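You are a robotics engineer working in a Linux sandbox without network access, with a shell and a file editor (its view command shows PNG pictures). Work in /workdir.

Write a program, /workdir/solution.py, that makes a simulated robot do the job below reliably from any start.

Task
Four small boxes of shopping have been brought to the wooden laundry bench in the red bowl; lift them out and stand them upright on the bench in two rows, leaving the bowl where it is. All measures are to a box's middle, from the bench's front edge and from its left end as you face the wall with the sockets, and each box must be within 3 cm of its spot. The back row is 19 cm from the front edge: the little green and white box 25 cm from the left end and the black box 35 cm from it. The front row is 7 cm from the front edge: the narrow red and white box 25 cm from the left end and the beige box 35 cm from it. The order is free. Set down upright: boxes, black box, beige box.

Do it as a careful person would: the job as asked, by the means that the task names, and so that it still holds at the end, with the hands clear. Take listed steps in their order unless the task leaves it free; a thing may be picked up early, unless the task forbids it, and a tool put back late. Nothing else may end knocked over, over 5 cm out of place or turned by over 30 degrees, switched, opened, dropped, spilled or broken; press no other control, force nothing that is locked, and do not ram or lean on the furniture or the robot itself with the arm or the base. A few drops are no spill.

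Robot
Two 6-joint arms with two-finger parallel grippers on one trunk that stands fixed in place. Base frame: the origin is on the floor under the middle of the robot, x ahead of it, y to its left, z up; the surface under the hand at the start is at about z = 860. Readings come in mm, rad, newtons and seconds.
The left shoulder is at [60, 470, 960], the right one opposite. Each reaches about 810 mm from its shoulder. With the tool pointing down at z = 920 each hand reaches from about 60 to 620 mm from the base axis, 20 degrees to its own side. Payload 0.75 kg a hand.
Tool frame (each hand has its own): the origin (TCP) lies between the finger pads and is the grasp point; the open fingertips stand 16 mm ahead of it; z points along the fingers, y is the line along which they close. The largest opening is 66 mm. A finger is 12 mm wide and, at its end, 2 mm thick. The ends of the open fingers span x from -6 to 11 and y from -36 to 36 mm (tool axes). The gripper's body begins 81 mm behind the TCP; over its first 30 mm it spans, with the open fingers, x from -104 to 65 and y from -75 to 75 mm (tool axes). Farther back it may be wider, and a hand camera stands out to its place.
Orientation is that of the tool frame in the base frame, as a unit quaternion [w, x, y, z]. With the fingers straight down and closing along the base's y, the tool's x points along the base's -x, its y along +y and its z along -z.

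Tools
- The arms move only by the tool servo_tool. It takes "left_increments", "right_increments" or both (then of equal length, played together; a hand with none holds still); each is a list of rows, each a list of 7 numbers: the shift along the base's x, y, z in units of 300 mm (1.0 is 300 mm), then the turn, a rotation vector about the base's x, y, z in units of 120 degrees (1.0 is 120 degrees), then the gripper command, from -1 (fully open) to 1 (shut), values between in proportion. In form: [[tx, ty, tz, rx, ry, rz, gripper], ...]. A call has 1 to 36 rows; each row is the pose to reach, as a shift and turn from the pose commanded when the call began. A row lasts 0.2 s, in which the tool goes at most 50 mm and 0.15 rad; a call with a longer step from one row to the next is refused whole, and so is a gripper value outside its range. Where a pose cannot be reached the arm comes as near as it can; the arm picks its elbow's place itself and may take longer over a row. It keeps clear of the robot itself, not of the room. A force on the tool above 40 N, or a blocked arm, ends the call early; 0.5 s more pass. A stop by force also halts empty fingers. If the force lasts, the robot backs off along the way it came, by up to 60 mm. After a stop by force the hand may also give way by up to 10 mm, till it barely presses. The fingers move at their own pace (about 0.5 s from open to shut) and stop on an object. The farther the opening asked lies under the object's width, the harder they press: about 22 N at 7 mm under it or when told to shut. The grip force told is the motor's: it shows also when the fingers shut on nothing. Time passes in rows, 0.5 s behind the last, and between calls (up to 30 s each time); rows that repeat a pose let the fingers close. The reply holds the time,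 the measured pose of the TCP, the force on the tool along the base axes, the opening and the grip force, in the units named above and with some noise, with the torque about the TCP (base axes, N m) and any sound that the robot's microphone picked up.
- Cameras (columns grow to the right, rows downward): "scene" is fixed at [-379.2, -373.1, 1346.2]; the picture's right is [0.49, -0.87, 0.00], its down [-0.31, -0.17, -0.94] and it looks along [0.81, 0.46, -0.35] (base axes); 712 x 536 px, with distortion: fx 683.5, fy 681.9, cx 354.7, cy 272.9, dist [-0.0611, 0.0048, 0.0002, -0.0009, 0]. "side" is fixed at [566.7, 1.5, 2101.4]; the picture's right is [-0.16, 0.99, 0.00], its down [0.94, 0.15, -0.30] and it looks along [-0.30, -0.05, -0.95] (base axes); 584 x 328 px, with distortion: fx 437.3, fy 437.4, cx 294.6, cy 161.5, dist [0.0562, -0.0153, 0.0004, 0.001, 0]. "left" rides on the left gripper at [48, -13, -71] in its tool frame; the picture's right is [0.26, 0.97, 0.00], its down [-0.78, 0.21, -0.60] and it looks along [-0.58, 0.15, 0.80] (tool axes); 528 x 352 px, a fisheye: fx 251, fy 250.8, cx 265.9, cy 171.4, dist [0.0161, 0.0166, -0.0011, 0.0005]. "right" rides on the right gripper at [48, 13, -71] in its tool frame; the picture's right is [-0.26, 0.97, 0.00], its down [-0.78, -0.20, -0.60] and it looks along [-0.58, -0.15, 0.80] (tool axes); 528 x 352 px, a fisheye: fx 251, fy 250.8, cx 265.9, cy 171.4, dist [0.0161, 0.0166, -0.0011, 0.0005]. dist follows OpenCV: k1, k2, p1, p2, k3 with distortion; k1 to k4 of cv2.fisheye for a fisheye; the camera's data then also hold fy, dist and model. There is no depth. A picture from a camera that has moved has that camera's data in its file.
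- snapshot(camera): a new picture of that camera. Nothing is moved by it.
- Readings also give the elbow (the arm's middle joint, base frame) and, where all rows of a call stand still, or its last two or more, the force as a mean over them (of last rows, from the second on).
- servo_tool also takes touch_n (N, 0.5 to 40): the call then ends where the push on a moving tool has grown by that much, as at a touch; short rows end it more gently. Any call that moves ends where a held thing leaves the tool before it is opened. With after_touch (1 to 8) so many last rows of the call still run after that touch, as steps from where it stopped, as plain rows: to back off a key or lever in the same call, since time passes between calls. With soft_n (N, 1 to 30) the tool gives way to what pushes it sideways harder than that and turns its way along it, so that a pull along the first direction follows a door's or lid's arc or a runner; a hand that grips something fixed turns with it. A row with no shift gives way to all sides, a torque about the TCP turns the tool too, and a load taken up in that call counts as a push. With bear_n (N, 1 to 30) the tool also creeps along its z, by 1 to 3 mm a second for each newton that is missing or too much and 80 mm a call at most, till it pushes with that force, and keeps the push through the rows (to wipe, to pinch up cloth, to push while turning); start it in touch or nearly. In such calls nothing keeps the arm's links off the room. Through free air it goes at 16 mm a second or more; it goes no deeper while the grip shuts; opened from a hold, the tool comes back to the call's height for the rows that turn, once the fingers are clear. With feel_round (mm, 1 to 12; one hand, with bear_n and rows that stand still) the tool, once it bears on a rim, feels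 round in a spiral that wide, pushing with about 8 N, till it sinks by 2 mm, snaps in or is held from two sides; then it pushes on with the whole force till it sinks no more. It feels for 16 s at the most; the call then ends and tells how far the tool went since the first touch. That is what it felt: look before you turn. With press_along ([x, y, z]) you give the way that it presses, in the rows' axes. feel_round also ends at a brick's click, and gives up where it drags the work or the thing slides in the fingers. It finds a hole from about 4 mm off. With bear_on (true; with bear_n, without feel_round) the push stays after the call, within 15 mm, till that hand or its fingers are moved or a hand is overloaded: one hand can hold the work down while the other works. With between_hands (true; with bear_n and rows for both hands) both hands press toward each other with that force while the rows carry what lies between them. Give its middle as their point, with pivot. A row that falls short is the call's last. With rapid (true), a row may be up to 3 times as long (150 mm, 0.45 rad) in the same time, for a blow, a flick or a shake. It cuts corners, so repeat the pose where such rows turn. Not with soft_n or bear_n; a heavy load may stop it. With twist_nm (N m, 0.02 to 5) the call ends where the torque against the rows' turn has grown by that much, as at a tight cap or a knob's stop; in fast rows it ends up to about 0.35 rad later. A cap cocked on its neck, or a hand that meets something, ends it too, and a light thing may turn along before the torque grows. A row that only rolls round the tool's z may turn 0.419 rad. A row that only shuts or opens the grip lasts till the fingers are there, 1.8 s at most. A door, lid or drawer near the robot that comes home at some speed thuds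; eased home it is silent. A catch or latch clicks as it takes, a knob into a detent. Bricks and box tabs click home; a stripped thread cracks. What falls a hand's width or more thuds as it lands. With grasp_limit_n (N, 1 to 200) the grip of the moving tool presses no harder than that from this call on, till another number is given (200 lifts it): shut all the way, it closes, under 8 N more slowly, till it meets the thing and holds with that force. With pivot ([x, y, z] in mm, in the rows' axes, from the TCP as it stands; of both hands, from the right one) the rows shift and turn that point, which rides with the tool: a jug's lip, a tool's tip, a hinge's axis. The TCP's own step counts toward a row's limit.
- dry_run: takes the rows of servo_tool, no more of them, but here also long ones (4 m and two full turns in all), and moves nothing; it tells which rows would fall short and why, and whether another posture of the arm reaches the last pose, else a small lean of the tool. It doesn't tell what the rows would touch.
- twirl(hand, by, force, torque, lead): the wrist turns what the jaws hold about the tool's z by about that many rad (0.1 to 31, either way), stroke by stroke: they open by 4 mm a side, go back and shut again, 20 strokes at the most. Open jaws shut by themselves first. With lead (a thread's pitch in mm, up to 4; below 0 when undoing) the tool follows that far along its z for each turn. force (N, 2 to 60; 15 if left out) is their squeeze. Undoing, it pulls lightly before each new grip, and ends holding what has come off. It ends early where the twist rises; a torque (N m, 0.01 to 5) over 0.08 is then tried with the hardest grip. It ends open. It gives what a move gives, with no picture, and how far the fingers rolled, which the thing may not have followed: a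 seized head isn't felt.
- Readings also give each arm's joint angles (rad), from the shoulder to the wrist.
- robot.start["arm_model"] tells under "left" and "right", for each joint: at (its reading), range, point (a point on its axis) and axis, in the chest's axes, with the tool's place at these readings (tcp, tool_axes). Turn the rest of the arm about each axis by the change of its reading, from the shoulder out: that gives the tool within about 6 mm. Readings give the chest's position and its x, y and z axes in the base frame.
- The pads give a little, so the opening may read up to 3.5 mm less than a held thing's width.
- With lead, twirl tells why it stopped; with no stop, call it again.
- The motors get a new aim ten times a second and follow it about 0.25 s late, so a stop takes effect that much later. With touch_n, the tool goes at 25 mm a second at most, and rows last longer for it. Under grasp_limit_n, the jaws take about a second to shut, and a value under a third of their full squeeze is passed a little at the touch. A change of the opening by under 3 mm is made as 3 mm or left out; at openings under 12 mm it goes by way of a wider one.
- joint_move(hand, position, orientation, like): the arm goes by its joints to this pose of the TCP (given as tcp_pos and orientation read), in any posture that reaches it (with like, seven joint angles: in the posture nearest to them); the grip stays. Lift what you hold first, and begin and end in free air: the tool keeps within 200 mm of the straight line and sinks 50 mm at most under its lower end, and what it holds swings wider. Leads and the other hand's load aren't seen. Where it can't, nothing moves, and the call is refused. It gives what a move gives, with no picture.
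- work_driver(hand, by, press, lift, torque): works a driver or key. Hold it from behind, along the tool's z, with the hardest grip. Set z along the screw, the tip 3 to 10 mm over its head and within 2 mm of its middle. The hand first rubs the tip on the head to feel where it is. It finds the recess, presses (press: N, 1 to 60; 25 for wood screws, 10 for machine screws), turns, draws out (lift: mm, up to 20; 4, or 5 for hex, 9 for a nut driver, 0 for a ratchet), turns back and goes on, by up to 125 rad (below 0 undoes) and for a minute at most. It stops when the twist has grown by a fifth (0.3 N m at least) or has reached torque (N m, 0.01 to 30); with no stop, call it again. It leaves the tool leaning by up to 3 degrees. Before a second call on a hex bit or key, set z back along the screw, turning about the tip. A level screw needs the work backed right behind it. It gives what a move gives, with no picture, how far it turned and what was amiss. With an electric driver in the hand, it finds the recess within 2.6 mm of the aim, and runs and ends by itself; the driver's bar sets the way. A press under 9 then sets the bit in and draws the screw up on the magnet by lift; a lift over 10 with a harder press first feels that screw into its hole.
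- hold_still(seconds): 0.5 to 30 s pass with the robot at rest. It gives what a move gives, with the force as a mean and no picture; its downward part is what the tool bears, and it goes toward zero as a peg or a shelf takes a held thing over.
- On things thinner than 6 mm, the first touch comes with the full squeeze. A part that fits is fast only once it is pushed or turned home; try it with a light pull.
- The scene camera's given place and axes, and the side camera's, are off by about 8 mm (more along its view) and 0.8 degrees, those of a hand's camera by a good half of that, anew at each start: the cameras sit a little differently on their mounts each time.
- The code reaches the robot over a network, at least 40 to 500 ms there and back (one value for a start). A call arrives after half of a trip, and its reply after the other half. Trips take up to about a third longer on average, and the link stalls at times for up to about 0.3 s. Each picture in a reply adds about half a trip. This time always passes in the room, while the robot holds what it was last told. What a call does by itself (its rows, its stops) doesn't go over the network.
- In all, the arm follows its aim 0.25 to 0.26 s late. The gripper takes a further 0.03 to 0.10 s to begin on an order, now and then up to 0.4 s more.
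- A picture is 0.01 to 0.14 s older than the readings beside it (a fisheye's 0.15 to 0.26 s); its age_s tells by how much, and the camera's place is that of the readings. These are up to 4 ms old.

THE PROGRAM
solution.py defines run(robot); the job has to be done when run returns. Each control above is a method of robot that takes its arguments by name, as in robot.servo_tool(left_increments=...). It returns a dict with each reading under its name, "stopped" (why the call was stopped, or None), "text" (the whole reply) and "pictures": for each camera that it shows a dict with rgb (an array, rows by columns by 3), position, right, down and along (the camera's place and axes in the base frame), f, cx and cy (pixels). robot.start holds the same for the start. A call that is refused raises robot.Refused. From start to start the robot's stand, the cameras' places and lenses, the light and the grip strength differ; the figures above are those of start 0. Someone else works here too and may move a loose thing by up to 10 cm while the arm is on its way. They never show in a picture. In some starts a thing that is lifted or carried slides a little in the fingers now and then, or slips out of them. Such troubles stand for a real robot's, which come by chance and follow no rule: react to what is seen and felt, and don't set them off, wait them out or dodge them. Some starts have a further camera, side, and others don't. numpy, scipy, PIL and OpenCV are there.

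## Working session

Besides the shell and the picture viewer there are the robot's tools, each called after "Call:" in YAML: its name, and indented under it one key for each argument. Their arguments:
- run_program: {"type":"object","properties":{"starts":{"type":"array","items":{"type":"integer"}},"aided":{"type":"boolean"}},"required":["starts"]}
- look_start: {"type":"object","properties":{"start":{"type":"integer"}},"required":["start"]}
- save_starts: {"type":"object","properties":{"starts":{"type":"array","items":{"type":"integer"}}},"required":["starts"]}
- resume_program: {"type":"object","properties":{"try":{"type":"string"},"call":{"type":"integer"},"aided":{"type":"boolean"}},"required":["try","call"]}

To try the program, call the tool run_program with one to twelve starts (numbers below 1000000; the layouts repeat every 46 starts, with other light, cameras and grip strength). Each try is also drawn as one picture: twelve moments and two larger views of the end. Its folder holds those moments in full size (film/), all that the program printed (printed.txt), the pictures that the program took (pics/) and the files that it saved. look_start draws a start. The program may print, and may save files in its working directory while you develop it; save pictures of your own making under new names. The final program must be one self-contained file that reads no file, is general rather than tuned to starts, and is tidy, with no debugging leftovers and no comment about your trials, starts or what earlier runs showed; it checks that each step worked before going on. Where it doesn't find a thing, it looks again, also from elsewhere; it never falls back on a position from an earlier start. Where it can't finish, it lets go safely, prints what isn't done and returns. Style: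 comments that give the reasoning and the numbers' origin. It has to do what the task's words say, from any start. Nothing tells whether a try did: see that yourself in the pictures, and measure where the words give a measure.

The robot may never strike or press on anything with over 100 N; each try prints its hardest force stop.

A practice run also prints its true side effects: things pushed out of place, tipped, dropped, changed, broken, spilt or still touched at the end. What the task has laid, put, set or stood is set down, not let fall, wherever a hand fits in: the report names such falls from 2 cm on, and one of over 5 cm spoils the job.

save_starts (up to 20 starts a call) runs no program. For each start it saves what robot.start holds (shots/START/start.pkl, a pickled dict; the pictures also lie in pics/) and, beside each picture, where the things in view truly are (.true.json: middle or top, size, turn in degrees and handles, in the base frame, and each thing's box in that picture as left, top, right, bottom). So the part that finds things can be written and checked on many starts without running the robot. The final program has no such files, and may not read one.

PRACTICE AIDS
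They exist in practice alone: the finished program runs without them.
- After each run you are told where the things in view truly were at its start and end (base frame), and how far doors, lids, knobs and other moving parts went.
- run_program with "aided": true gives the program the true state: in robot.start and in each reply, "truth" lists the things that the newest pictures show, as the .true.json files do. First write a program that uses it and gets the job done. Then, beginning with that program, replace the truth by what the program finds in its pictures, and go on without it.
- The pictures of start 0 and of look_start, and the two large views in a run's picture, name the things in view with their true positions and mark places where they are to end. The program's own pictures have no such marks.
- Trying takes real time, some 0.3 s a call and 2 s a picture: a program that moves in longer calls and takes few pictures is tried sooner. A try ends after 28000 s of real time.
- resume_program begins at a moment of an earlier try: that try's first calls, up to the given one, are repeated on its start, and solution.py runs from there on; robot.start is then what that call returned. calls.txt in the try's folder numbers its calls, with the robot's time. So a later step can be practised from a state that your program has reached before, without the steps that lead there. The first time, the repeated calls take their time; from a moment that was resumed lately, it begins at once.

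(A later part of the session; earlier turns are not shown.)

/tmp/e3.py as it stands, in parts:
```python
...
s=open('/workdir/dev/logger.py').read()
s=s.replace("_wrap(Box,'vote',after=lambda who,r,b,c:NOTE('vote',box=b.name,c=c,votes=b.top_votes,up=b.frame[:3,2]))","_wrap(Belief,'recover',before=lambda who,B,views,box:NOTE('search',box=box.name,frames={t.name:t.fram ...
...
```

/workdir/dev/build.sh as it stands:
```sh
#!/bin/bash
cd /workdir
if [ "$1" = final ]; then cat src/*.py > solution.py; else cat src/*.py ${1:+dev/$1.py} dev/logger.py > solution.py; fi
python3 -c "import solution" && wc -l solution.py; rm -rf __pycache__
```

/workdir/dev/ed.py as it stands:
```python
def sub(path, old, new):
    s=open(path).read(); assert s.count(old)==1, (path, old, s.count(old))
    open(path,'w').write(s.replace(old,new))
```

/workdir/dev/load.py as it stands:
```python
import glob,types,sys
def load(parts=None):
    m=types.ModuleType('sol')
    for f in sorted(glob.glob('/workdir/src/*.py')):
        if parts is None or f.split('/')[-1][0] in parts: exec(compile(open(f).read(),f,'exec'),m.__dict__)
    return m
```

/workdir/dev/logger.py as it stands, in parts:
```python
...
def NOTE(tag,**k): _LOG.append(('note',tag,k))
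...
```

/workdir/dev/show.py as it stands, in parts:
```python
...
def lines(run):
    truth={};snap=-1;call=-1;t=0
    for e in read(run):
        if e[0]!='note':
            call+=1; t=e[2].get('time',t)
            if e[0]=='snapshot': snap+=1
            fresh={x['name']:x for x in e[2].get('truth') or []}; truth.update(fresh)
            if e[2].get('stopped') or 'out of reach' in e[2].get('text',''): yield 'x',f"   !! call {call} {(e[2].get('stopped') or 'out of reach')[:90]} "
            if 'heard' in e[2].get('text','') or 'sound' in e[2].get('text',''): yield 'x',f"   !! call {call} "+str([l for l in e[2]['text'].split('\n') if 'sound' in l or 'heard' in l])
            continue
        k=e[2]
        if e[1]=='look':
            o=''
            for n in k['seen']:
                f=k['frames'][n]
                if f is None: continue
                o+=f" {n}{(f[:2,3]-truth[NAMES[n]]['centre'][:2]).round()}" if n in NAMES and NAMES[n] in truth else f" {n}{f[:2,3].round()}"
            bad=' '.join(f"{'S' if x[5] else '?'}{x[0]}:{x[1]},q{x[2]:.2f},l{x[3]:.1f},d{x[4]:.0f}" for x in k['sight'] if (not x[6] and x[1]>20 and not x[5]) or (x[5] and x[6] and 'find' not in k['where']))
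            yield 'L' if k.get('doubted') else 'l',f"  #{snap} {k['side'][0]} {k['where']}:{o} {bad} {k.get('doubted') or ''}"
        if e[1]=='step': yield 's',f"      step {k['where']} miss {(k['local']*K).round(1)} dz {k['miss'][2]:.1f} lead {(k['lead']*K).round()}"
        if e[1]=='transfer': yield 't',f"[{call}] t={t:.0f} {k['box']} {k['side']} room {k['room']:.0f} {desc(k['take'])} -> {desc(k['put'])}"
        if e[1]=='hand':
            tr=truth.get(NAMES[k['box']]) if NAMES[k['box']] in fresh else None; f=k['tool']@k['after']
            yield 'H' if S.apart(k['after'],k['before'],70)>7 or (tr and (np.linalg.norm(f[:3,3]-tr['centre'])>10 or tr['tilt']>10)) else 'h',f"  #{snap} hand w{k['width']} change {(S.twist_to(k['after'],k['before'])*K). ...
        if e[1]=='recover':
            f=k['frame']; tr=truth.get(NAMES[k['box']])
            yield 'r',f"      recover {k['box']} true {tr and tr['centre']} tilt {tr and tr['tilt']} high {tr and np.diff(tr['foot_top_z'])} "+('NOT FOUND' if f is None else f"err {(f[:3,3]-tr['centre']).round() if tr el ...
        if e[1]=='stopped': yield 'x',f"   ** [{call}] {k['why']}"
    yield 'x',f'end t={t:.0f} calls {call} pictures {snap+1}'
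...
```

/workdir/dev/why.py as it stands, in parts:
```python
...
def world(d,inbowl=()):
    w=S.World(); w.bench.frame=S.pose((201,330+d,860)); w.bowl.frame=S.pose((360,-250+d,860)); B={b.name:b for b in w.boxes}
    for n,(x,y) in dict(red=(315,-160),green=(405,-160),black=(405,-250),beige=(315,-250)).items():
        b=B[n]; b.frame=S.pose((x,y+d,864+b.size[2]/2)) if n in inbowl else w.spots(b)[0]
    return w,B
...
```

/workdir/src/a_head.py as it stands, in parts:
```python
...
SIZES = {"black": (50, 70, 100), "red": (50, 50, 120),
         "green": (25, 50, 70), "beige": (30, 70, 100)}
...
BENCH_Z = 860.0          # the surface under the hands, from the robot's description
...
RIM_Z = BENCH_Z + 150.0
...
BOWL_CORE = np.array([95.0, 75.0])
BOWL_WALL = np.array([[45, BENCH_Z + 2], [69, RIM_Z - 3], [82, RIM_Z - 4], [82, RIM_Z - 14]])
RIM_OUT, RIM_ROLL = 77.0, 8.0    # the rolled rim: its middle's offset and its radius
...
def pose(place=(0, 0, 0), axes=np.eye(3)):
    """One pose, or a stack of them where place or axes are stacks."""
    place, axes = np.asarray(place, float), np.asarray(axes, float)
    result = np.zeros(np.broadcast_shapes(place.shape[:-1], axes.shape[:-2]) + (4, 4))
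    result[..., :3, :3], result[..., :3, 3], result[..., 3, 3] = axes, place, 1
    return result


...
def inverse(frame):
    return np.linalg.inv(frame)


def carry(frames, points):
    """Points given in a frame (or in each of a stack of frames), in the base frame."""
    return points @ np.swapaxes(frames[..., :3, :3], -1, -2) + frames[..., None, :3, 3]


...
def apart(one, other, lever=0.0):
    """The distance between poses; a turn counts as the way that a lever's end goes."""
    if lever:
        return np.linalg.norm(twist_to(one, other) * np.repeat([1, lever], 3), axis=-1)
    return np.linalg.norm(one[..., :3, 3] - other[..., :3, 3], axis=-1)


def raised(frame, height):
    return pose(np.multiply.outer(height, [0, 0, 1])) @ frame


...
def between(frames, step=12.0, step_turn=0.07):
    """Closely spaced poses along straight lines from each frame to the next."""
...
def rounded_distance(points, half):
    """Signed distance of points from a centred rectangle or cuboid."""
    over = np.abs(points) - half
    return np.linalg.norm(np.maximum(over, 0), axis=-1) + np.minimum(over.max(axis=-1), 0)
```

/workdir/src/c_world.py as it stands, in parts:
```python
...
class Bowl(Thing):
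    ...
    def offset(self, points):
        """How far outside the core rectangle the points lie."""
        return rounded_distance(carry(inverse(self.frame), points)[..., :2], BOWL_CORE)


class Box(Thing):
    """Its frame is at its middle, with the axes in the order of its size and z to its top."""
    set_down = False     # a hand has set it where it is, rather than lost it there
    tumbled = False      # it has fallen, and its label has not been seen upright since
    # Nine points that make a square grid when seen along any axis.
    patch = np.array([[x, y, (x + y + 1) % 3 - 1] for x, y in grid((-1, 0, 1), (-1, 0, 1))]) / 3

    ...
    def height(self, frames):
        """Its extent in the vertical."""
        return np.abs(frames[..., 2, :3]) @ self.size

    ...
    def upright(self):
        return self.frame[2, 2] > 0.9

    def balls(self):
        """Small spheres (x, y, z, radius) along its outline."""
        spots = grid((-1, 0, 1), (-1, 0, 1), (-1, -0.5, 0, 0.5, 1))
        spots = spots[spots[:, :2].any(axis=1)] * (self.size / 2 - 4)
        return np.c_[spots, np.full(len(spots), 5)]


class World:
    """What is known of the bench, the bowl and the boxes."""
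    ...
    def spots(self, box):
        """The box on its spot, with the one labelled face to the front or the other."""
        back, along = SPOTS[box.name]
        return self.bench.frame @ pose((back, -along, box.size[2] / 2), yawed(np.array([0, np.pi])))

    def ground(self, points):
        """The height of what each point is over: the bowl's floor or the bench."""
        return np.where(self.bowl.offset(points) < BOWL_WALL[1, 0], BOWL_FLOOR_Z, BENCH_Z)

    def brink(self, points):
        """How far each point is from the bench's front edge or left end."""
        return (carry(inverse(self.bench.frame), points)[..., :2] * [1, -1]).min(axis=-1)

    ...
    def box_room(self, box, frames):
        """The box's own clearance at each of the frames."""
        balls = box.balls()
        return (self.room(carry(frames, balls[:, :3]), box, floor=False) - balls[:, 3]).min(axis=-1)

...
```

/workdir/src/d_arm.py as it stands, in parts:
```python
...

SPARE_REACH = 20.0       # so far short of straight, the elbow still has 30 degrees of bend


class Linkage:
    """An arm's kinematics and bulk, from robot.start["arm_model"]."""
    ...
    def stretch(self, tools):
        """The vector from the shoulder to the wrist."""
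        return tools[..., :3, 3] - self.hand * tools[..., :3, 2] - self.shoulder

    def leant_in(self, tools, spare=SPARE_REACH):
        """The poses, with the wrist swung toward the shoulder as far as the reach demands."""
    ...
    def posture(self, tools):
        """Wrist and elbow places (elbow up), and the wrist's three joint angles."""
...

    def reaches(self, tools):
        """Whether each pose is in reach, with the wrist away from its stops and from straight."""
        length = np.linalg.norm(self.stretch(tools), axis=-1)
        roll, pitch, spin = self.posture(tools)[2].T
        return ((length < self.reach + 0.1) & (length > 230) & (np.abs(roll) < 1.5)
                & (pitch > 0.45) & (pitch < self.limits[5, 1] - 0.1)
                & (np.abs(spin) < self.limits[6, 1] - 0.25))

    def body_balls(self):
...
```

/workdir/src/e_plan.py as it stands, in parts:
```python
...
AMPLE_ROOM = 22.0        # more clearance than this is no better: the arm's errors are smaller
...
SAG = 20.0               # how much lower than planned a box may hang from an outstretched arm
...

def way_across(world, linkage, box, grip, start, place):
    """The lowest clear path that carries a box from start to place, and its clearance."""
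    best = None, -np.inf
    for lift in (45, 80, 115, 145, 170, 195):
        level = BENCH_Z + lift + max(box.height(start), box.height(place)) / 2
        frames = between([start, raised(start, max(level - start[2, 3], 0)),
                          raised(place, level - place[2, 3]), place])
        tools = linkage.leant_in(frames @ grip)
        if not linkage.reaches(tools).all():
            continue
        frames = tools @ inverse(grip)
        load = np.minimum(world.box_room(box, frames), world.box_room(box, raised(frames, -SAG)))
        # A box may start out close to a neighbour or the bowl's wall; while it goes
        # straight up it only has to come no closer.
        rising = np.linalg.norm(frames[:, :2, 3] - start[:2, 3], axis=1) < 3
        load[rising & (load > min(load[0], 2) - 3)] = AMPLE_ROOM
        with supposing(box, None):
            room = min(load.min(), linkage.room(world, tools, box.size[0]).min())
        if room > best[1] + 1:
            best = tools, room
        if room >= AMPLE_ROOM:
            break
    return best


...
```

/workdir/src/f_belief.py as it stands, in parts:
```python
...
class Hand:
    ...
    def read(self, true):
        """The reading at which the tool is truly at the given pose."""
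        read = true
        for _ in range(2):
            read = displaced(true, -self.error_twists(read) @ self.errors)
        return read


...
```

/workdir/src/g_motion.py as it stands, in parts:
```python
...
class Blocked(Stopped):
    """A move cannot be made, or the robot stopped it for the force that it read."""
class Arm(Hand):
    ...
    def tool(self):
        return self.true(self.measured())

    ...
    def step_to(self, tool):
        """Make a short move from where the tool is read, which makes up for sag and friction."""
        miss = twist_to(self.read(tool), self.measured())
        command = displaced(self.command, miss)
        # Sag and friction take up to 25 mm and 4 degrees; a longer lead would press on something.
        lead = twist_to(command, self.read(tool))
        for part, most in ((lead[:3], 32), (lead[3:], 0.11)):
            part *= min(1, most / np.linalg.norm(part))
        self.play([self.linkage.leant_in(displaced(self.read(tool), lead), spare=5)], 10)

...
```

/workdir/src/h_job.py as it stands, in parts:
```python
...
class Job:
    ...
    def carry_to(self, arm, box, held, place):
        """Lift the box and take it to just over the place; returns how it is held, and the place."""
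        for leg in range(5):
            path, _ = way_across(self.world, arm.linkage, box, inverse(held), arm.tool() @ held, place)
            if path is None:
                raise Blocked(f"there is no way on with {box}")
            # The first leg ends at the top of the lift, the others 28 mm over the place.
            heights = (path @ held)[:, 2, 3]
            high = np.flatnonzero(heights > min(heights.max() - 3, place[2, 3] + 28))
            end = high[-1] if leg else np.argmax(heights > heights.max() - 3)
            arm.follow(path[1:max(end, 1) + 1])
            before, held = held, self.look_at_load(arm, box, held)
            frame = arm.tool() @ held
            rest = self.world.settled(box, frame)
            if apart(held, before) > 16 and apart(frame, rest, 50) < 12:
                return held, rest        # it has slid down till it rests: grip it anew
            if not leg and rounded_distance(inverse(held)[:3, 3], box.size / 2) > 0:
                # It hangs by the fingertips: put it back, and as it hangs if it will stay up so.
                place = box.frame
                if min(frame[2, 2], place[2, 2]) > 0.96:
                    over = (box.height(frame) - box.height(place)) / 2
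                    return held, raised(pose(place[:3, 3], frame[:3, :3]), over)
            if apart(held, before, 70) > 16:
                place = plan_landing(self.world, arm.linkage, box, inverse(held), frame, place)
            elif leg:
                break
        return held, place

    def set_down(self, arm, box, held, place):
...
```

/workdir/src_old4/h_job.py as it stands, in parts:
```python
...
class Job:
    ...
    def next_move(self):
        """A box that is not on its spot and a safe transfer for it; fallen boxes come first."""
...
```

```bash
cd /workdir; export OMP_NUM_THREADS=1; cat > dev/waystats.py <<'EOF'
import sys,glob,os; sys.path.insert(0,'/workdir/dev')
from load import *; from lg import *
S=load('abcde')
if not os.path.exists('/workdir/dev/ways.pkl'):
    out=[]
    for f in sorted(glob.glob('/workdir/runs/0[23]*/log.pkl')):
        run=f.split('/')[-2]
        try: L=read(run)
        except Exception as e: continue
        st={k:v for k,v in L[0][2].items() if k in('arm_model','chest position')}; frames=None; first=False
        if 'arm_model' not in st: continue
        for e in L:
            if e[0]!='note': continue
            k=e[2]
            if e[1]=='look': frames=k['frames']; last=k
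            if e[1]=='transfer' and frames and frames.get(k['box']) is not None:
                grip=S.inverse(frames[k['box']])@k['take']; place=k['put']@S.inverse(grip); n=0; planned=k['room']
            if e[1]=='hand' and n<1:
                out.append(dict(run=run,st=st,side=k['side'],box=k['box'],frames=frames,place=place,tool=last['tool'],held=k['before'],leg=0,planned=planned))
                if S.apart(k['after'],k['before'],70)<16: out.append(dict(out[-1],tool=k['tool'],held=k['after'],leg=1))
                n+=1
    pickle.dump(out,open('/workdir/dev/ways.pkl','wb'))
out=pickle.load(open('/workdir/dev/ways.pkl','rb')); R=[]
for k in out:
    w=S.World()
    for t in w.things: t.frame=k['frames'][t.name]
    box=[b for b in w.boxes if b.name==k['box']][0]; lk=S.Linkage(k['side'],k['st'])
    a=(w,lk,box,S.inverse(k['held']),k['tool']@k['held'],k['place'])
    path,room=S.way_across(*a,*[float(x) for x in sys.argv[1:]]); R.append(room)
    if room<3: print(k['run'],k['box'],k['side'],'leg',k['leg'],'planned %.0f now %.1f'%(k['planned'],room),(k['tool']@k['held'])[:3,3].round(),k['place'][:3,3].round(),None if path is None else (path@k['held'])[:,2,3].max().round())
print(len(R),np.histogram(np.clip(R,-19,30),[-20,-8,-3,0,3,6,10,15,31])[0])
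EOF
time python3 dev/waystats.py
```

```text
026_start54 beige left leg 0 planned 11 now -inf [336.  26. 895.] [427. 327. 911.] None
026_start54 beige left leg 1 planned 11 now -inf [ 335.   29. 1007.] [427. 327. 911.] None
026_start55 beige right leg 0 planned 16 now -1.3 [ 312. -251.  914.] [270. -22. 910.] 1080.0
026_start55 beige right leg 1 planned 16 now 0.6 [ 312. -250. 1069.] [270. -22. 910.] 1083.0
026_start56 red left leg 0 planned 16 now -inf [277. 183. 920.] [285. 317. 879.] None
026_start56 red left leg 1 planned 16 now -inf [ 277.  183. 1059.] [285. 317. 879.] None
026_start56 red left leg 0 planned 22 now -inf [287. 318. 885.] [313. 288. 920.] None
026_start56 red left leg 1 planned 22 now -inf [285. 322. 963.] [313. 288. 920.] None
028_start119 beige right leg 0 planned 16 now -1.6 [ 317. -251.  914.] [274. -22. 910.] 1080.0
028_start119 beige right leg 1 planned 16 now -1.3 [ 316. -251. 1073.] [274. -22. 910.] 1081.0
028_start125 black right leg 0 planned 6 now -9.5 [ 391. -233.  914.] [274. -46. 910.] 1055.0
028_start125 black right leg 1 planned 6 now -8.3 [ 389. -234. 1104.] [274. -46. 910.] 1104.0
028_start125 beige right leg 0 planned 18 now -1.3 [ 317. -251.  914.] [272. -22. 910.] 1080.0
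028_start125 beige right leg 1 planned 18 now 0.0 [ 316. -250. 1078.] [272. -22. 910.] 1082.0
029_start58 green right leg 0 planned 11 now -0.9 [ 403. -162.  899.] [245. -53. 895.] 1065.0
029_start58 green right leg 1 planned 11 now -0.7 [ 403. -161. 1053.] [245. -53. 895.] 1066.0
029_start58 beige right leg 0 planned 16 now -1.3 [ 314. -251.  914.] [272. -23. 910.] 1080.0
029_start58 beige right leg 1 planned 16 now -0.2 [ 314. -249. 1076.] [272. -23. 910.] 1082.0
029_start59 red left leg 0 planned 22 now -3.3 [344. 169. 885.] [218. 179. 853.] 965.0
029_start59 red left leg 1 planned 22 now -2.8 [342. 173. 953.] [218. 179. 853.] 965.0
029_start60 beige right leg 0 planned 14 now 2.0 [ 314. -198.  914.] [233.   2. 910.] 1106.0
029_start60 beige right leg 1 planned 14 now 1.1 [ 313. -196. 1104.] [233.   2. 910.] 1104.0
029_start61 beige right leg 1 planned 17 now 3.0 [ 314. -250. 1102.] [270. -22. 910.] 1102.0
029_start62 red right leg 0 planned 21 now -6.7 [305. -65. 924.] [286. 105. 920.] 1094.0
029_start62 red right leg 1 planned 21 now -2.9 [ 304.  -62. 1112.] [286. 105. 920.] 1112.0
029_start63 green right leg 0 planned 8 now -2.8 [ 404. -110.  899.] [284.  22. 895.] 1066.0
029_start63 green right leg 1 planned 8 now -3.8 [ 402. -111. 1088.] [284.  22. 895.] 1088.0
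030_start67 beige right leg 0 planned 22 now -inf [ 317. -316.  899.] [338.  24. 910.] None
030_start67 beige right leg 1 planned 22 now -inf [ 317. -315. 1085.] [338.  24. 910.] None
030_start67 beige left leg 0 planned 22 now -inf [273.   9. 895.] [271. -22. 910.] None
031_start70 red right leg 0 planned 11 now 2.0 [ 269. -166.  926.] [267.  72. 920.] 1120.0
031_start70 red left leg 0 planned 22 now -inf [269.  65. 920.] [265.  79. 920.] None
031_start70 red left leg 1 planned 22 now -inf [268.  70. 954.] [265.  79. 920.] None
031_start72 red right leg 0 planned 21 now -inf [ 268. -137.  929.] [295. 102. 880.] None
031_start72 red right leg 1 planned 21 now -inf [ 266. -140. 1125.] [295. 102. 880.] None
031_start72 beige right leg 0 planned 9 now -24.4 [ 302. -161.  899.] [279.  47. 909.] 956.0
031_start72 beige right leg 1 planned 9 now -24.9 [ 303. -160. 1099.] [279.  47. 909.] 1099.0
031_start73 red right leg 0 planned 6 now -inf [ 273. -177.  926.] [278.  35. 895.] None
031_start73 red right leg 1 planned 6 now -inf [ 268. -178. 1118.] [278.  35. 895.] None
031_start74 beige left leg 0 planned 22 now -inf [264. 228. 895.] [284.  80. 911.] None
031_start74 beige left leg 1 planned 22 now -inf [263. 233. 949.] [284.  80. 911.] None
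031_start74 beige left leg 0 planned 22 now -inf [270.  78. 910.] [275. 320. 895.] None
031_start74 beige left leg 1 planned 22 now -inf [268.  80. 941.] [275. 320. 895.] None
031_start74 beige left leg 1 planned 22 now -inf [271. 326. 956.] [271.  81. 910.] None
031_start75 black right leg 0 planned 17 now -inf [ 359. -251.  899.] [205.  -9. 910.] None
031_start75 black right leg 1 planned 17 now -inf [ 283.   53. 1092.] [205.  -9. 910.] None
031_start75 black left leg 0 planned 22 now -17.7 [278.  87. 895.] [397.  26. 908.] 957.0
031_start75 black left leg 1 planned 22 now -18.3 [276.  92. 943.] [397.  26. 908.] 957.0
031_start75 red left leg 0 planned 7 now -inf [393. 134. 885.] [215. 181. 798.] None
031_start75 red left leg 1 planned 7 now -inf [392. 136. 944.] [215. 181. 798.] None
032_start77 red right leg 0 planned 14 now 1.0 [274. -77. 926.] [275. 168. 920.] 1121.0
032_start77 red right leg 1 planned 14 now 1.6 [ 270.  -73. 1114.] [275. 168. 920.] 1115.0
032_start82 beige right leg 0 planned 15 now -inf [ 329. -282.  914.] [292. -22. 910.] None
032_start82 beige right leg 1 planned 15 now -inf [ 328. -284. 1104.] [292. -22. 910.] None
033_start84 green left leg 0 planned 14 now -22.5 [376.  27. 885.] [395. 128. 896.] 940.0
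033_start84 green left leg 1 planned 14 now -inf [373.  31. 954.] [395. 128. 896.] None
760 [ 34   3  11   8   3  31 141 529]
real	0m21.822s
user	0m18.742s
sys	0m1.076s
```

```bash
cd /workdir; export OMP_NUM_THREADS=1; python3 - <<'EOF'
import sys
sys.path.insert(0, 'dev')
from ed import sub
sub('src/d_arm.py', '''    def reaches(self, tools):
        """Whether each pose is in reach, with the wrist away from its stops and from straight."""
        length = np.linalg.norm(self.stretch(tools), axis=-1)
        roll, pitch, spin = self.posture(tools)[2].T
        return ((length < self.reach + 0.1) & (length > 230) & (np.abs(roll) < 1.5)
                & (pitch > 0.45) & (pitch < self.limits[5, 1] - 0.1)
                & (np.abs(spin) < self.limits[6, 1] - 0.25))
''', '''    def reaches(self, tools, margin=JOINT_MARGIN):
        """Whether each pose is in reach, with the wrist away from its stops and from straight."""
        length = np.linalg.norm(self.stretch(tools), axis=-1)
        roll, pitch, spin = self.posture(tools)[2].T
        return ((length < self.reach + 0.1) & (length > 230) & (np.abs(roll) < 1.6 - margin)
                & (pitch > 0.35 + margin) & (pitch < self.limits[5, 1] - margin)
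                & (np.abs(spin) < self.limits[6, 1] - 0.15 - margin))
''')
sub('src/d_arm.py', '''SPARE_REACH = 20.0       # so far short of straight, the elbow still has 30 degrees of bend
''', '''SPARE_REACH = 20.0       # so far short of straight, the elbow still has 30 degrees of bend
JOINT_MARGIN = 0.1       # rad; plans keep this spare for a grip that turns out some degrees off
''')
sub('src/c_world.py', '''        return rounded_distance(carry(inverse(self.frame), points)[..., :2], BOWL_CORE)

''', '''        return rounded_distance(carry(inverse(self.frame), points)[..., :2], BOWL_CORE)

    def outward(self, point):
        """The level direction that leads away from the bowl at a point outside it."""
        local = carry(inverse(self.frame), point[None])[0, :2]
        away = local - np.clip(local, -BOWL_CORE, BOWL_CORE)
        return self.frame[:3, :2] @ away / np.linalg.norm(away)

''')
sub('src/e_plan.py', '''def way_across(world, linkage, box, grip, start, place):
    """The lowest clear path that carries a box from start to place, and its clearance."""
    best = None, -np.inf
    for lift in (45, 80, 115, 145, 170, 195):
        level = BENCH_Z + lift + max(box.height(start), box.height(place)) / 2
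        frames = between([start, raised(start, max(level - start[2, 3], 0)),
                          raised(place, level - place[2, 3]), place])
        tools = linkage.leant_in(frames @ grip)
        if not linkage.reaches(tools).all():
            continue
        frames = tools @ inverse(grip)
        load = np.minimum(world.box_room(box, frames), world.box_room(box, raised(frames, -SAG)))
        # A box may start out close to a neighbour or the bowl's wall; while it goes
        # straight up it only has to come no closer.
        rising = np.linalg.norm(frames[:, :2, 3] - start[:2, 3], axis=1) < 3
        load[rising & (load > min(load[0], 2) - 3)] = AMPLE_ROOM
''', '''def drawn_clear(world, box, frame):
    """A box that stands under the bowl's overhanging rim, drawn out from there; else as it is."""
    offsets = world.bowl.offset(carry(frame, box.balls()[:, :3]))
    lack = RIM_OUT + RIM_ROLL + AMPLE_ROOM - offsets.min()
    if lack < 8 or offsets.mean() < BOWL_WALL[1, 0] or frame[2, 3] > RIM_Z:
        return frame
    return pose(lack * world.bowl.outward(frame[:3, 3]) + [0, 0, SAG]) @ frame


def way_across(world, linkage, box, grip, start, place, margin=JOINT_MARGIN):
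    """The lowest clear path that carries a box from start to place, and its clearance."""
    best, clear = (None, -np.inf), drawn_clear(world, box, start)
    for lift in (45, 80, 115, 145, 170, 195):
        level = BENCH_Z + lift + max(box.height(start), box.height(place)) / 2
        leaving = between([start, clear, raised(clear, max(level - clear[2, 3], 0))])
        frames = np.concatenate([leaving[:-1],
                                 between([leaving[-1], raised(place, level - place[2, 3]), place])])
        tools = linkage.leant_in(frames @ grip)
        if not linkage.reaches(tools, margin).all():
            continue
        frames = tools @ inverse(grip)
        load = np.minimum(world.box_room(box, frames), world.box_room(box, raised(frames, -SAG)))
        # A box may start out close to a neighbour or the bowl's wall; while it leaves
        # it only has to come no closer.
        rising = np.arange(len(load)) < len(leaving)
        load[rising & (load > min(load[0], 2) - 3)] = AMPLE_ROOM
''')
sub('dev/waystats.py', '''            if e[1]=='look': frames=k['frames']; last=k
''', '''            if e[1]=='look': frames=dict(k['frames']); last=k
            if e[1]=='recover' and k['frame'] is not None: frames[k['box']]=k['frame']
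''')
EOF
rm dev/ways.pkl; python3 dev/waystats.py 0.1 | tail -40; python3 dev/waystats.py 0
```

```text
026_start55 beige right leg 0 planned 16 now -1.3 [ 312. -251.  914.] [270. -22. 910.] 1080.0
026_start55 beige right leg 1 planned 16 now 0.6 [ 312. -250. 1069.] [270. -22. 910.] 1083.0
028_start119 beige right leg 0 planned 16 now -1.6 [ 317. -251.  914.] [274. -22. 910.] 1080.0
028_start119 beige right leg 1 planned 16 now -1.3 [ 316. -251. 1073.] [274. -22. 910.] 1081.0
028_start125 beige right leg 0 planned 18 now -1.3 [ 317. -251.  914.] [272. -22. 910.] 1080.0
028_start125 beige right leg 1 planned 18 now 0.0 [ 316. -250. 1078.] [272. -22. 910.] 1082.0
029_start58 green right leg 0 planned 11 now -0.9 [ 403. -162.  899.] [245. -53. 895.] 1065.0
029_start58 green right leg 1 planned 11 now -0.7 [ 403. -161. 1053.] [245. -53. 895.] 1066.0
029_start58 beige right leg 0 planned 16 now -1.3 [ 314. -251.  914.] [272. -23. 910.] 1080.0
029_start58 beige right leg 1 planned 16 now -0.2 [ 314. -249. 1076.] [272. -23. 910.] 1082.0
029_start61 beige right leg 1 planned 17 now 3.0 [ 314. -250. 1102.] [270. -22. 910.] 1102.0
031_start70 red right leg 0 planned 11 now 2.0 [ 269. -166.  926.] [267.  72. 920.] 1120.0
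031_start74 beige left leg 1 planned 22 now -inf [271. 326. 956.] [270.  81. 910.] None
032_start77 red right leg 0 planned 14 now 1.0 [274. -77. 926.] [275. 168. 920.] 1121.0
032_start77 red right leg 1 planned 14 now 1.6 [ 270.  -73. 1114.] [275. 168. 920.] 1115.0
762 [  1   0   8   6   3  33 150 561]
031_start70 red right leg 0 planned 11 now 2.0 [ 269. -166.  926.] [267.  72. 920.] 1120.0
031_start74 beige left leg 1 planned 22 now -inf [271. 326. 956.] [270.  81. 910.] None
032_start77 red right leg 0 planned 14 now 1.0 [274. -77. 926.] [275. 168. 920.] 1121.0
032_start77 red right leg 1 planned 14 now 1.6 [ 270.  -73. 1114.] [275. 168. 920.] 1115.0
762 [  1   0   0   3   1  34 155 568]
```

```bash
cd /workdir; export OMP_NUM_THREADS=1; python3 - <<'EOF'
import sys
sys.path.insert(0, 'dev')
from ed import sub
sub('src/h_job.py', '''            path, _ = way_across(self.world, arm.linkage, box, inverse(held), arm.tool() @ held, place)
            if path is None:
                raise Blocked(f"there is no way on with {box}")
''', '''            path, room = way_across(self.world, arm.linkage, box, inverse(held), arm.tool() @ held,
                                    place, margin=0)
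            if room < 0:
                raise Blocked(f"there is no clear way on with {box}")
''')
sub('src/g_motion.py', '''            part *= min(1, most / np.linalg.norm(part))
''', '''            part *= most / max(np.linalg.norm(part), most)
''')
EOF
cat > dev/movedplan.py <<'EOF'
"""Planning-only run-through with one box moved by a person: movedplan.py FROM TO"""
import sys,pickle,time,os
sys.path.insert(0,'/workdir/dev')
from load import *
import numpy as np
S=load('abcde')
np.set_printoptions(precision=0,suppress=True,linewidth=200)
st=pickle.load(open('/workdir/shots/0/start.pkl','rb'))
L=[S.Linkage(h,st) for h in('left','right')]
def world(d):
    w=S.World(); w.bench.frame=S.pose((201,330+d,860)); w.bowl.frame=S.pose((360,-250+d,860)); B={b.name:b for b in w.boxes}
    for n,(x,y) in dict(red=(315,-160),green=(405,-160),black=(405,-250),beige=(315,-250)).items():
        b=B[n]; b.frame=S.pose((x,y+d,864+b.size[2]/2))
    return w,B
def left(w): return [x for x in w.boxes if not(x.upright() and S.apart(x.frame,w.spots(x)[0])<1)]
def stages():
    f='/workdir/dev/stages.pkl'
    if not os.path.exists(f):
        out=[]
        for d in(0,50,100):
            w,B=world(d)
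            while left(w):
                x,tr=S.next_move(w,L,left(w)); out.append((d,x.name,{n:b.frame for n,b in B.items()})); print(d,x.name,x.frame[:2,3],'->',tr.place[:2,3],np.degrees(np.arctan2(tr.place[1,0],tr.place[0,0])).round(),tr.linkage.side); x.frame=tr.place
        pickle.dump(out,open(f,'wb'))
    return pickle.load(open(f,'rb'))
def scene(trial):
    ST=stages(); rng=np.random.default_rng(trial)
    inb=trial%4==0
    ST=[s for s in ST if (s[2][s[1]][2,3]-S.SIZES[s[1]][2]/2>862)==inb]
    d,name,frames=ST[rng.integers(len(ST))]; w,B=world(d)
    for n in B: B[n].frame=frames[n]
    b=B[name]; home=b.frame
    while True:
        a,r=rng.uniform(0,7),rng.uniform(20 if inb else 50,100)
        b.frame=S.pose((r*np.cos(a),r*np.sin(a),0))@home
        off=w.bowl.offset(S.carry(b.frame,b.balls()[:,:3]))
        if w.box_room(b,b.frame[None])[0]>3 and w.brink(S.carry(b.frame,b.balls()[:,:3])).min()>0 and (off.max()<45 if inb else off.min()>72): break
    return w,b,f"{trial} d{d} {name} {home[:2,3]}->{b.frame[:2,3]} yaw {np.degrees(np.arctan2(home[1,0],home[0,0])):.0f} {'bowl' if inb else 'bench'} gap {w.box_room(b,b.frame[None])[0]:.0f} rim {off.min()-4-85:.0f}:"
if __name__=='__main__':
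  for trial in (range(int(sys.argv[1]),int(sys.argv[2])) if len(sys.argv)==3 else map(int,sys.argv[1].split(',')) if len(sys.argv)==2 else stages() and ()):
    w,b,o=scene(trial); t=time.time(); cleared=False
    for j in range(14):
        waiting=left(w)
        if not waiting or (b not in waiting and not any(w.ground(x.frame[None,:3,3])[0]==860 for x in waiting)): o+=' DONE'; break
        m=S.next_move(w,L,waiting)
        if not m: o+=' NONE'; break
        x,tr=m; o+=f" {x.name[:2]}{tr.linkage.side[0]}{tr.room(w,x):.0f}{'g' if w.give else ''}{'^' if tr.place[2,2]>.9 else '_'}"; x.frame=tr.place
    print(o,'%.0fs'%(time.time()-t),flush=True)
EOF
python3 dev/movedplan.py; (timeout 480 python3 dev/movedplan.py 0 40 > /tmp/m1.txt & timeout 480 python3 dev/movedplan.py 40 80 > /tmp/m2.txt; wait); cat /tmp/m1.txt /tmp/m2.txt
```

```text
0 black [ 405. -250.] -> [276.  40.] 0.0 right
0 black [276.  40.] -> [391. -20.] 0.0 left
0 red [ 315. -160.] -> [271.  80.] 0.0 right
0 green [ 405. -160.] -> [246. -50.] -120.0 right
0 green [246. -50.] -> [391.  80.] 180.0 left
0 beige [ 315. -250.] -> [271. -20.] 0.0 right
50 black [ 405. -200.] -> [246.  45.] 0.0 right
50 black [246.  45.] -> [391.  30.] 0.0 left
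50 red [ 315. -110.] -> [271. 130.] 0.0 right
50 green [ 405. -110.] -> [246.   0.] -120.0 right
50 green [246.   0.] -> [391. 130.] 180.0 left
50 beige [ 315. -200.] -> [271.  30.] 0.0 right
100 black [ 405. -150.] -> [246.  95.] -15.0 right
100 black [246.  95.] -> [391.  80.] 0.0 left
100 red [315. -60.] -> [246. 110.] -30.0 right
100 red [246. 110.] -> [271. 180.] 0.0 left
100 green [405. -60.] -> [246. 110.] -60.0 right
100 green [246. 110.] -> [391. 180.] 180.0 left
100 beige [ 315. -150.] -> [246.  95.] -15.0 right
100 beige [246.  95.] -> [271.  80.] 0.0 left
Still running in the background as job /tmp/bash_jobs.1000/e25f3d3055e2 (pid 11358).
```

```bash
cat /tmp/m1.txt /tmp/m2.txt
```

```text
0 d100 green [405. -60.]->[ 429. -119.] yaw 0 bowl gap 43 rim -123: grr12^ grl19^ DONE 9s
1 d50 green [246.   0.]->[299.  21.] yaw -120 bench gap 39 rim 39: grr7^ grl19^ DONE 11s
2 d100 green [246. 110.]->[268.  55.] yaw -60 bench gap 48 rim 24: grl13^ grl10^ DONE 14s
3 d100 green [246. 110.]->[305. 136.] yaw -60 bench gap 8 rim 104: grl7^ grl16^ DONE 7s
4 d100 black [ 405. -150.]->[ 438. -143.] yaw 0 bowl gap 22 rim -127: blr8^ bll22^ DONE 26s
5 d100 red [246. 110.]->[307.  66.] yaw -30 bench gap 25 rim 23: rel16^ DONE 1s
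6 d50 green [246.   0.]->[280.  40.] yaw -120 bench gap 42 rim 58: grl15^ grl20^ DONE 13s
7 d100 beige [246.  95.]->[335.  95.] yaw -15 bench gap 9 rim 48: bll8g^ bel16^ bll22^ DONE 51s
8 d100 black [ 405. -150.]->[ 442. -123.] yaw 0 bowl gap 3 rim -123: blr7^ bll22^ DONE 22s
9 d50 green [246.   0.]->[297.   7.] yaw -120 bench gap 42 rim 26: bll22^ grl10^ ber15^ bll22^ DONE 65s
10 d100 green [246. 110.]->[312.  83.] yaw -60 bench gap 27 rim 51: grl6^ DONE 6s
11 d0 green [246. -50.]->[302. -39.] yaw -120 bench gap 36 rim 30: grl6^ DONE 16s
12 d50 beige [ 315. -200.]->[ 348. -188.] yaw 0 bowl gap 69 rim -152: ber15^ DONE 1s
13 d100 beige [246.  95.]->[333.  69.] yaw -15 bench gap 10 rim 22: NONE 55s
14 d0 green [246. -50.]->[325. -71.] yaw -120 bench gap 22 rim -3: bll22^ grl7^ grl22^ ber16^ bll22^ DONE 84s
15 d100 beige [246.  95.]->[303.  59.] yaw -15 bench gap 32 rim 12: bel11^ DONE 5s
16 d50 green [ 405. -110.]->[ 427. -117.] yaw 0 bowl gap 9 rim -102: grr13^ grl13^ DONE 10s
17 d100 red [246. 110.]->[279. 180.] yaw -30 bench gap 82 rim 138: rel22^ DONE 3s
18 d100 beige [246.  95.]->[266.  34.] yaw -15 bench gap 7 rim -13: bel8^ bel16^ DONE 5s
19 d100 black [246.  95.]->[308. 108.] yaw -15 bench gap 68 rim 58: bll22^ DONE 1s
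20 d100 green [405. -60.]->[375. -63.] yaw 0 bowl gap 4 rim -98: grr7^ grl19^ DONE 7s
21 d50 black [246.  45.]->[312.  93.] yaw 0 bench gap 104 rim 98: bll22^ DONE 1s
22 d100 green [246. 110.]->[236.  38.] yaw -60 bench gap 40 rim 15: grl14^ grl10^ DONE 15s
23 d0 black [276.  40.]->[264. -15.] yaw 0 bench gap 54 rim 40: bll22^ DONE 1s
24 d50 black [ 405. -200.]->[ 394. -220.] yaw 0 bowl gap 38 rim -153: blr8^ bll22^ DONE 32s
25 d100 black [246.  95.]->[307.  95.] yaw -15 bench gap 58 rim 46: bll22^ DONE 1s
26 d100 green [246. 110.]->[271.  23.] yaw -60 bench gap 16 rim -9: grl13^ grl10^ DONE 13s
27 d0 black [276.  40.]->[243.  85.] yaw 0 bench gap 145 rim 140: bll22^ DONE 1s
28 d50 beige [ 315. -200.]->[ 396. -207.] yaw 0 bowl gap 74 rim -157: ber15^ DONE 1s
40 d50 green [ 405. -110.]->[ 418. -204.] yaw 0 bowl gap 54 rim -134: grr20^ grl19^ DONE 12s
41 d100 red [246. 110.]->[281.  66.] yaw -30 bench gap 28 rim 23: rel22^ DONE 1s
42 d0 black [276.  40.]->[285. -14.] yaw 0 bench gap 55 rim 41: bll22^ DONE 1s
43 d100 black [246.  95.]->[295. 110.] yaw -15 bench gap 71 rim 61: bll22^ DONE 1s
44 d100 black [ 405. -150.]->[ 434. -134.] yaw 0 bowl gap 13 rim -131: blr13^ bll22^ DONE 25s
45 d100 beige [246.  95.]->[308.  52.] yaw -15 bench gap 25 rim 5: bel7^ DONE 5s
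46 d100 black [246.  95.]->[301. 128.] yaw -15 bench gap 86 rim 78: bll22^ DONE 2s
47 d0 black [276.  40.]->[315. -22.] yaw 0 bench gap 49 rim 33: bll22^ DONE 2s
48 d0 red [ 315. -160.]->[ 332. -172.] yaw 0 bowl gap 14 rim -107: rer20^ DONE 1s
49 d0 black [276.  40.]->[239. -19.] yaw 0 bench gap 51 rim 36: bll22^ DONE 1s
50 d100 green [246. 110.]->[316.  77.] yaw -60 bench gap 23 rim 45: bll9^ grl15^ ber14^ bel20^ bll22^ DONE 30s
51 d50 green [246.   0.]->[247.  89.] yaw -120 bench gap 3 rim 107: grr7^ grl13^ DONE 21s
52 d100 beige [ 315. -150.]->[ 276. -197.] yaw 0 bowl gap 34 rim -111: ber11^ bel20^ DONE 5s
53 d100 green [246. 110.]->[267.  47.] yaw -60 bench gap 40 rim 16: grl13^ grl10^ DONE 13s
54 d50 black [246.  45.]->[306. 120.] yaw 0 bench gap 130 rim 125: bll22^ DONE 1s
55 d100 beige [246.  95.]->[306.  84.] yaw -15 bench gap 34 rim 37: bel11^ DONE 5s
56 d50 black [ 405. -200.]->[ 427. -259.] yaw 0 bowl gap 22 rim -136: blr18^ bll22^ DONE 34s
57 d0 black [276.  40.]->[225.  88.] yaw 0 bench gap 148 rim 144: bll22^ DONE 1s
58 d100 black [246.  95.]->[308.  87.] yaw -15 bench gap 52 rim 38: bll22^ DONE 1s
59 d100 green [246. 110.]->[295.  83.] yaw -60 bench gap 44 rim 51: grl8^ DONE 7s
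60 d0 green [ 405. -160.]->[ 451. -210.] yaw 0 bowl gap 21 rim -101: grr15^ grl10^ DONE 37s
61 d50 green [246.   0.]->[323.  64.] yaw -120 bench gap 16 rim 82: grl12^ DONE 11s
62 d50 green [246.   0.]->[320.  15.] yaw -120 bench gap 18 rim 33: bll12^ grl11^ ber15^ bll22^ DONE 74s
63 d50 green [246.   0.]->[293.  37.] yaw -120 bench gap 45 rim 55: grr15^ grl15^ DONE 26s
64 d50 green [ 405. -110.]->[ 383. -123.] yaw 0 bowl gap 14 rim -108: grr10^ grl19^ DONE 10s
65 d0 green [246. -50.]->[301. -33.] yaw -120 bench gap 38 rim 35: grl7^ DONE 18s
66 d100 beige [246.  95.]->[253.  42.] yaw -15 bench gap 16 rim -4: bel14^ bel16^ DONE 6s
67 d100 green [246. 110.]->[307. 116.] yaw -60 bench gap 27 rim 84: rel22^ grl22^ ber22^ bel22^ rel21^ DONE 41s
68 d50 red [ 315. -110.]->[ 256. -146.] yaw 0 bowl gap 8 rim -101: rer22^ rel22^ DONE 77s
69 d0 black [276.  40.]->[307. -27.] yaw 0 bench gap 45 rim 28: bll22^ DONE 1s
70 d100 red [246. 110.]->[269.  48.] yaw -30 bench gap 15 rim 5: rel19^ DONE 1s
71 d100 beige [246.  95.]->[230.  37.] yaw -15 bench gap 17 rim -3: bel15^ bel16^ DONE 5s
```

```bash
cd /workdir; cat dev/exp4.py; dev/build.sh exp4; sed -n '44,58p' runs/038_start139/calls.txt
```

```text
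# ---- development: the whole job from a resumed moment
_job_run=run
def run(robot):
    st=robot.start; st.setdefault('pictures',{})
    for s in ('left','right'): st['pictures'][s]=robot.snapshot(camera=s)['pictures'][s]
    _job_run(robot)
_NOW=[None]; _move=Job.move
def _note_move(self,box,tr):
    _NOW[0]=box.name; print('move',box.name,type(tr).__name__,tr.linkage.side,'from',box.frame[:3,3].round(),'up',box.frame[2,:3].round(2),'to',tr.place[:3,3].round(),'up',tr.place[2,:3].round(1),'merit %.0f'%tr.merit,'t',self.left.reading['time'] if tr.linkage.side=='left' else self.right.reading['time'])
    return _move(self,box,tr)
Job.move=_note_move
_find=Job.find_boxes; _FIRST=[1]
def _find_once(self):
    _find(self)
    if _FIRST:
        _FIRST.clear()
        for b in self.world.known_boxes(): b.set_down=True
Job.find_boxes=_find_once
1846 solution.py
44 140.3 s servo_tool
45 145.0 s servo_tool
46 145.5 s snapshot
47 148.7 s servo_tool
48 149.1 s snapshot
49 151.9 s servo_tool
50 154.6 s servo_tool
51 160.1 s servo_tool
52 160.5 s snapshot
53 164.5 s servo_tool
54 164.9 s snapshot
55 169.2 s servo_tool
56 169.6 s snapshot
57 204.1 s servo_tool
58 208.8 s servo_tool
```

Call:
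resume_program:
  try: "038_start139"
  call: 56
  aided: true

```text
start 139: the program ran to its end; ended at 767 s after 209 calls; force stops 0; side effects: none; picture: runs/040_start139/film.png
truly, at the start (base frame, mm): laces box middle [315.0, -60.0, 924.0], turned -90.0 degrees; floss box middle [405.0, -60.0, 899.0], turned -90.0 degrees; black dye box middle [405.0, -150.0, 914.0], turned -90.0 degrees; plasters box middle [315.0, -150.0, 914.0], turned -90.0 degrees; washing up bowl middle [360.0, -150.0, 935.0], turned 0.0 degrees; comb middle [520.0, 70.0, 862.0], turned -90.0 degrees; folded glasses middle [570.0, 290.0, 881.0], turned -90.0 degrees; wristwatch middle [620.0, 120.0, 865.0], turned -90.0 degrees; toothbrush middle [620.0, -143.0, 869.0], turned 180.0 degrees; ultrasonic cleaner start button middle [712.0, 200.0, 915.0], slid to -0.0 (shut 0.0, open 3.0); sponge middle [643.0, 371.0, 876.0]
truly, at the end (base frame, mm): laces box middle [272.0, 177.0, 920.0], turned -90.0 degrees; laundry bench top [441.0, -470.0, 860.0], turned -90.0 degrees; floss box middle [393.0, 178.0, 895.0], turned 91.0 degrees; black dye box middle [391.0, 77.0, 910.0], turned -90.0 degrees; plasters box middle [272.0, 78.0, 910.0], turned -90.0 degrees; washing up bowl middle [360.0, -150.0, 935.0], turned 0.0 degrees; comb middle [520.0, 70.0, 862.0], turned -90.0 degrees; rechargeable battery middle [565.0, -340.0, 885.0], turned -90.0 degrees; rechargeable battery middle [580.0, -380.0, 885.0], turned -90.0 degrees; handkerchief middle [554.0, -515.0, 861.0], its own corners [[469.0, -426.0, 862.0], [465.0, -589.0, 862.0], [629.0, -599.0, 861.0], [634.0, -434.0, 862.0]], 100% lying open; folded glasses middle [570.0, 290.0, 881.0],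 turned -90.0 degrees; electric toothbrush head middle [675.0, -575.0, 1065.0], turned to -0.0 degrees (shut 0.0, open 360.0); wristwatch middle [620.0, 120.0, 865.0], turned -90.0 degrees; electric toothbrush middle [685.0, -575.0, 965.0], turned -90.0 degrees
truly, parts that move: ultrasonic cleaner start button slides from 0 (shut) to 3 (open) mm: -0 at the start, -0 to -0 on the way, -0 at the end; bathroom door handle turns from 0 (shut) to 40 (open) degrees: -0 at the start, -0 to -0 on the way, -0 at the end; bathroom door turns from 0 (shut) to 100 (open) degrees: 92 at the start, 92 to 92 on the way, 92 at the end; battery charger contact lid turns from 0 (shut) to 160 (open) degrees: -0 at the start, -0 to -0 on the way, -0 at the end; ultraviolet steriliser lid turns from 0 (shut) to 100 (open) degrees: -0 at the start, -0 to -0 on the way, -0 at the end; laundry bench left top drawer slides from 0 (shut) to 390 (open) mm: 0 at the start, 0 to 0 on the way, 0 at the end; electric toothbrush head turns from 0 (shut) to 360 (open) degrees: -0 at the start, -0 to -0 on the way, -0 at the end; door latch bolt slides from 0 (shut) to 9 (open) mm: -0 at the start, -0 to -0 on the way, -0 at the end
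move black Transfer left from [272.  40. 910.] up [0. 0. 1.] to [392.  80. 910.] up [0. 0. 1.] merit 22 t 282.4
move red Transfer right from [318. -58. 924.] up [0. 0. 1.] to [247. 125. 920.] up [0. 0. 1.] merit 20 t 269.1
move red Transfer left from [246. 125. 920.] up [ 0. -0.  1.] to [272. 180. 920.] up [0. 0. 1.] merit 22 t 394.3
move green Transfer right from [406. -58. 899.] up [0. 0. 1.] to [246.  65. 895.] up [0. 0. 1.] merit 7 t 461.1
move green Transfer left from [246.  66. 895.] up [0. 0. 1.] to [392. 180. 895.] up [0. 0. 1.] merit 14 t 515.7
move beige Transfer right from [ 318. -148.  914.] up [0. 0. 1.] to [248.  66. 910.] up [0. 0. 1.] merit 9 t 584.7
move beige Transfer left from [245.  66. 910.] up [0. 0. 1.] to [273.  80. 910.] up [0. 0. 1.] merit 12 t 647.9
All four boxes stand on their spots.
```

```bash
cd /workdir; python3 - <<'EOF'
import sys
sys.path.insert(0, 'dev')
from ed import sub
sub('src/h_job.py', '''            elif leg:
                break
        return held, place
''', '''            elif leg and apart(frame, place) < 60:
                return held, place
        raise Blocked(f"{box} did not get over its place")
''')
s=open('dev/logger.py').read()
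if '_way_across' not in s:
    s=s.replace('''_run=run
''','''_way_across=way_across
def way_across(world,linkage,box,grip,start,place,*a,**k):
    r=_way_across(world,linkage,box,grip,start,place,*a,**k)
    if _sys._getframe(1).f_code.co_name=='carry_to': NOTE('way',room=r[1],frames={t.name:t.frame for t in world.things},box=box.name,side=linkage.side,grip=grip,start=start,place=place,give=world.give)
    return r
_run=run
''')
    open('dev/logger.py','w').write(s)
sub('dev/show.py', '''        if e[1]=='stopped':''', '''        if e[1]=='way' and k.get('room',9)<5: yield 'x',f"   way room {k['room']:.1f}"
        if e[1]=='stopped':''')
EOF
dev/build.sh; awk 'length>104{print FILENAME": "FNR}' src/*.py
```

```text
1831 solution.py
```

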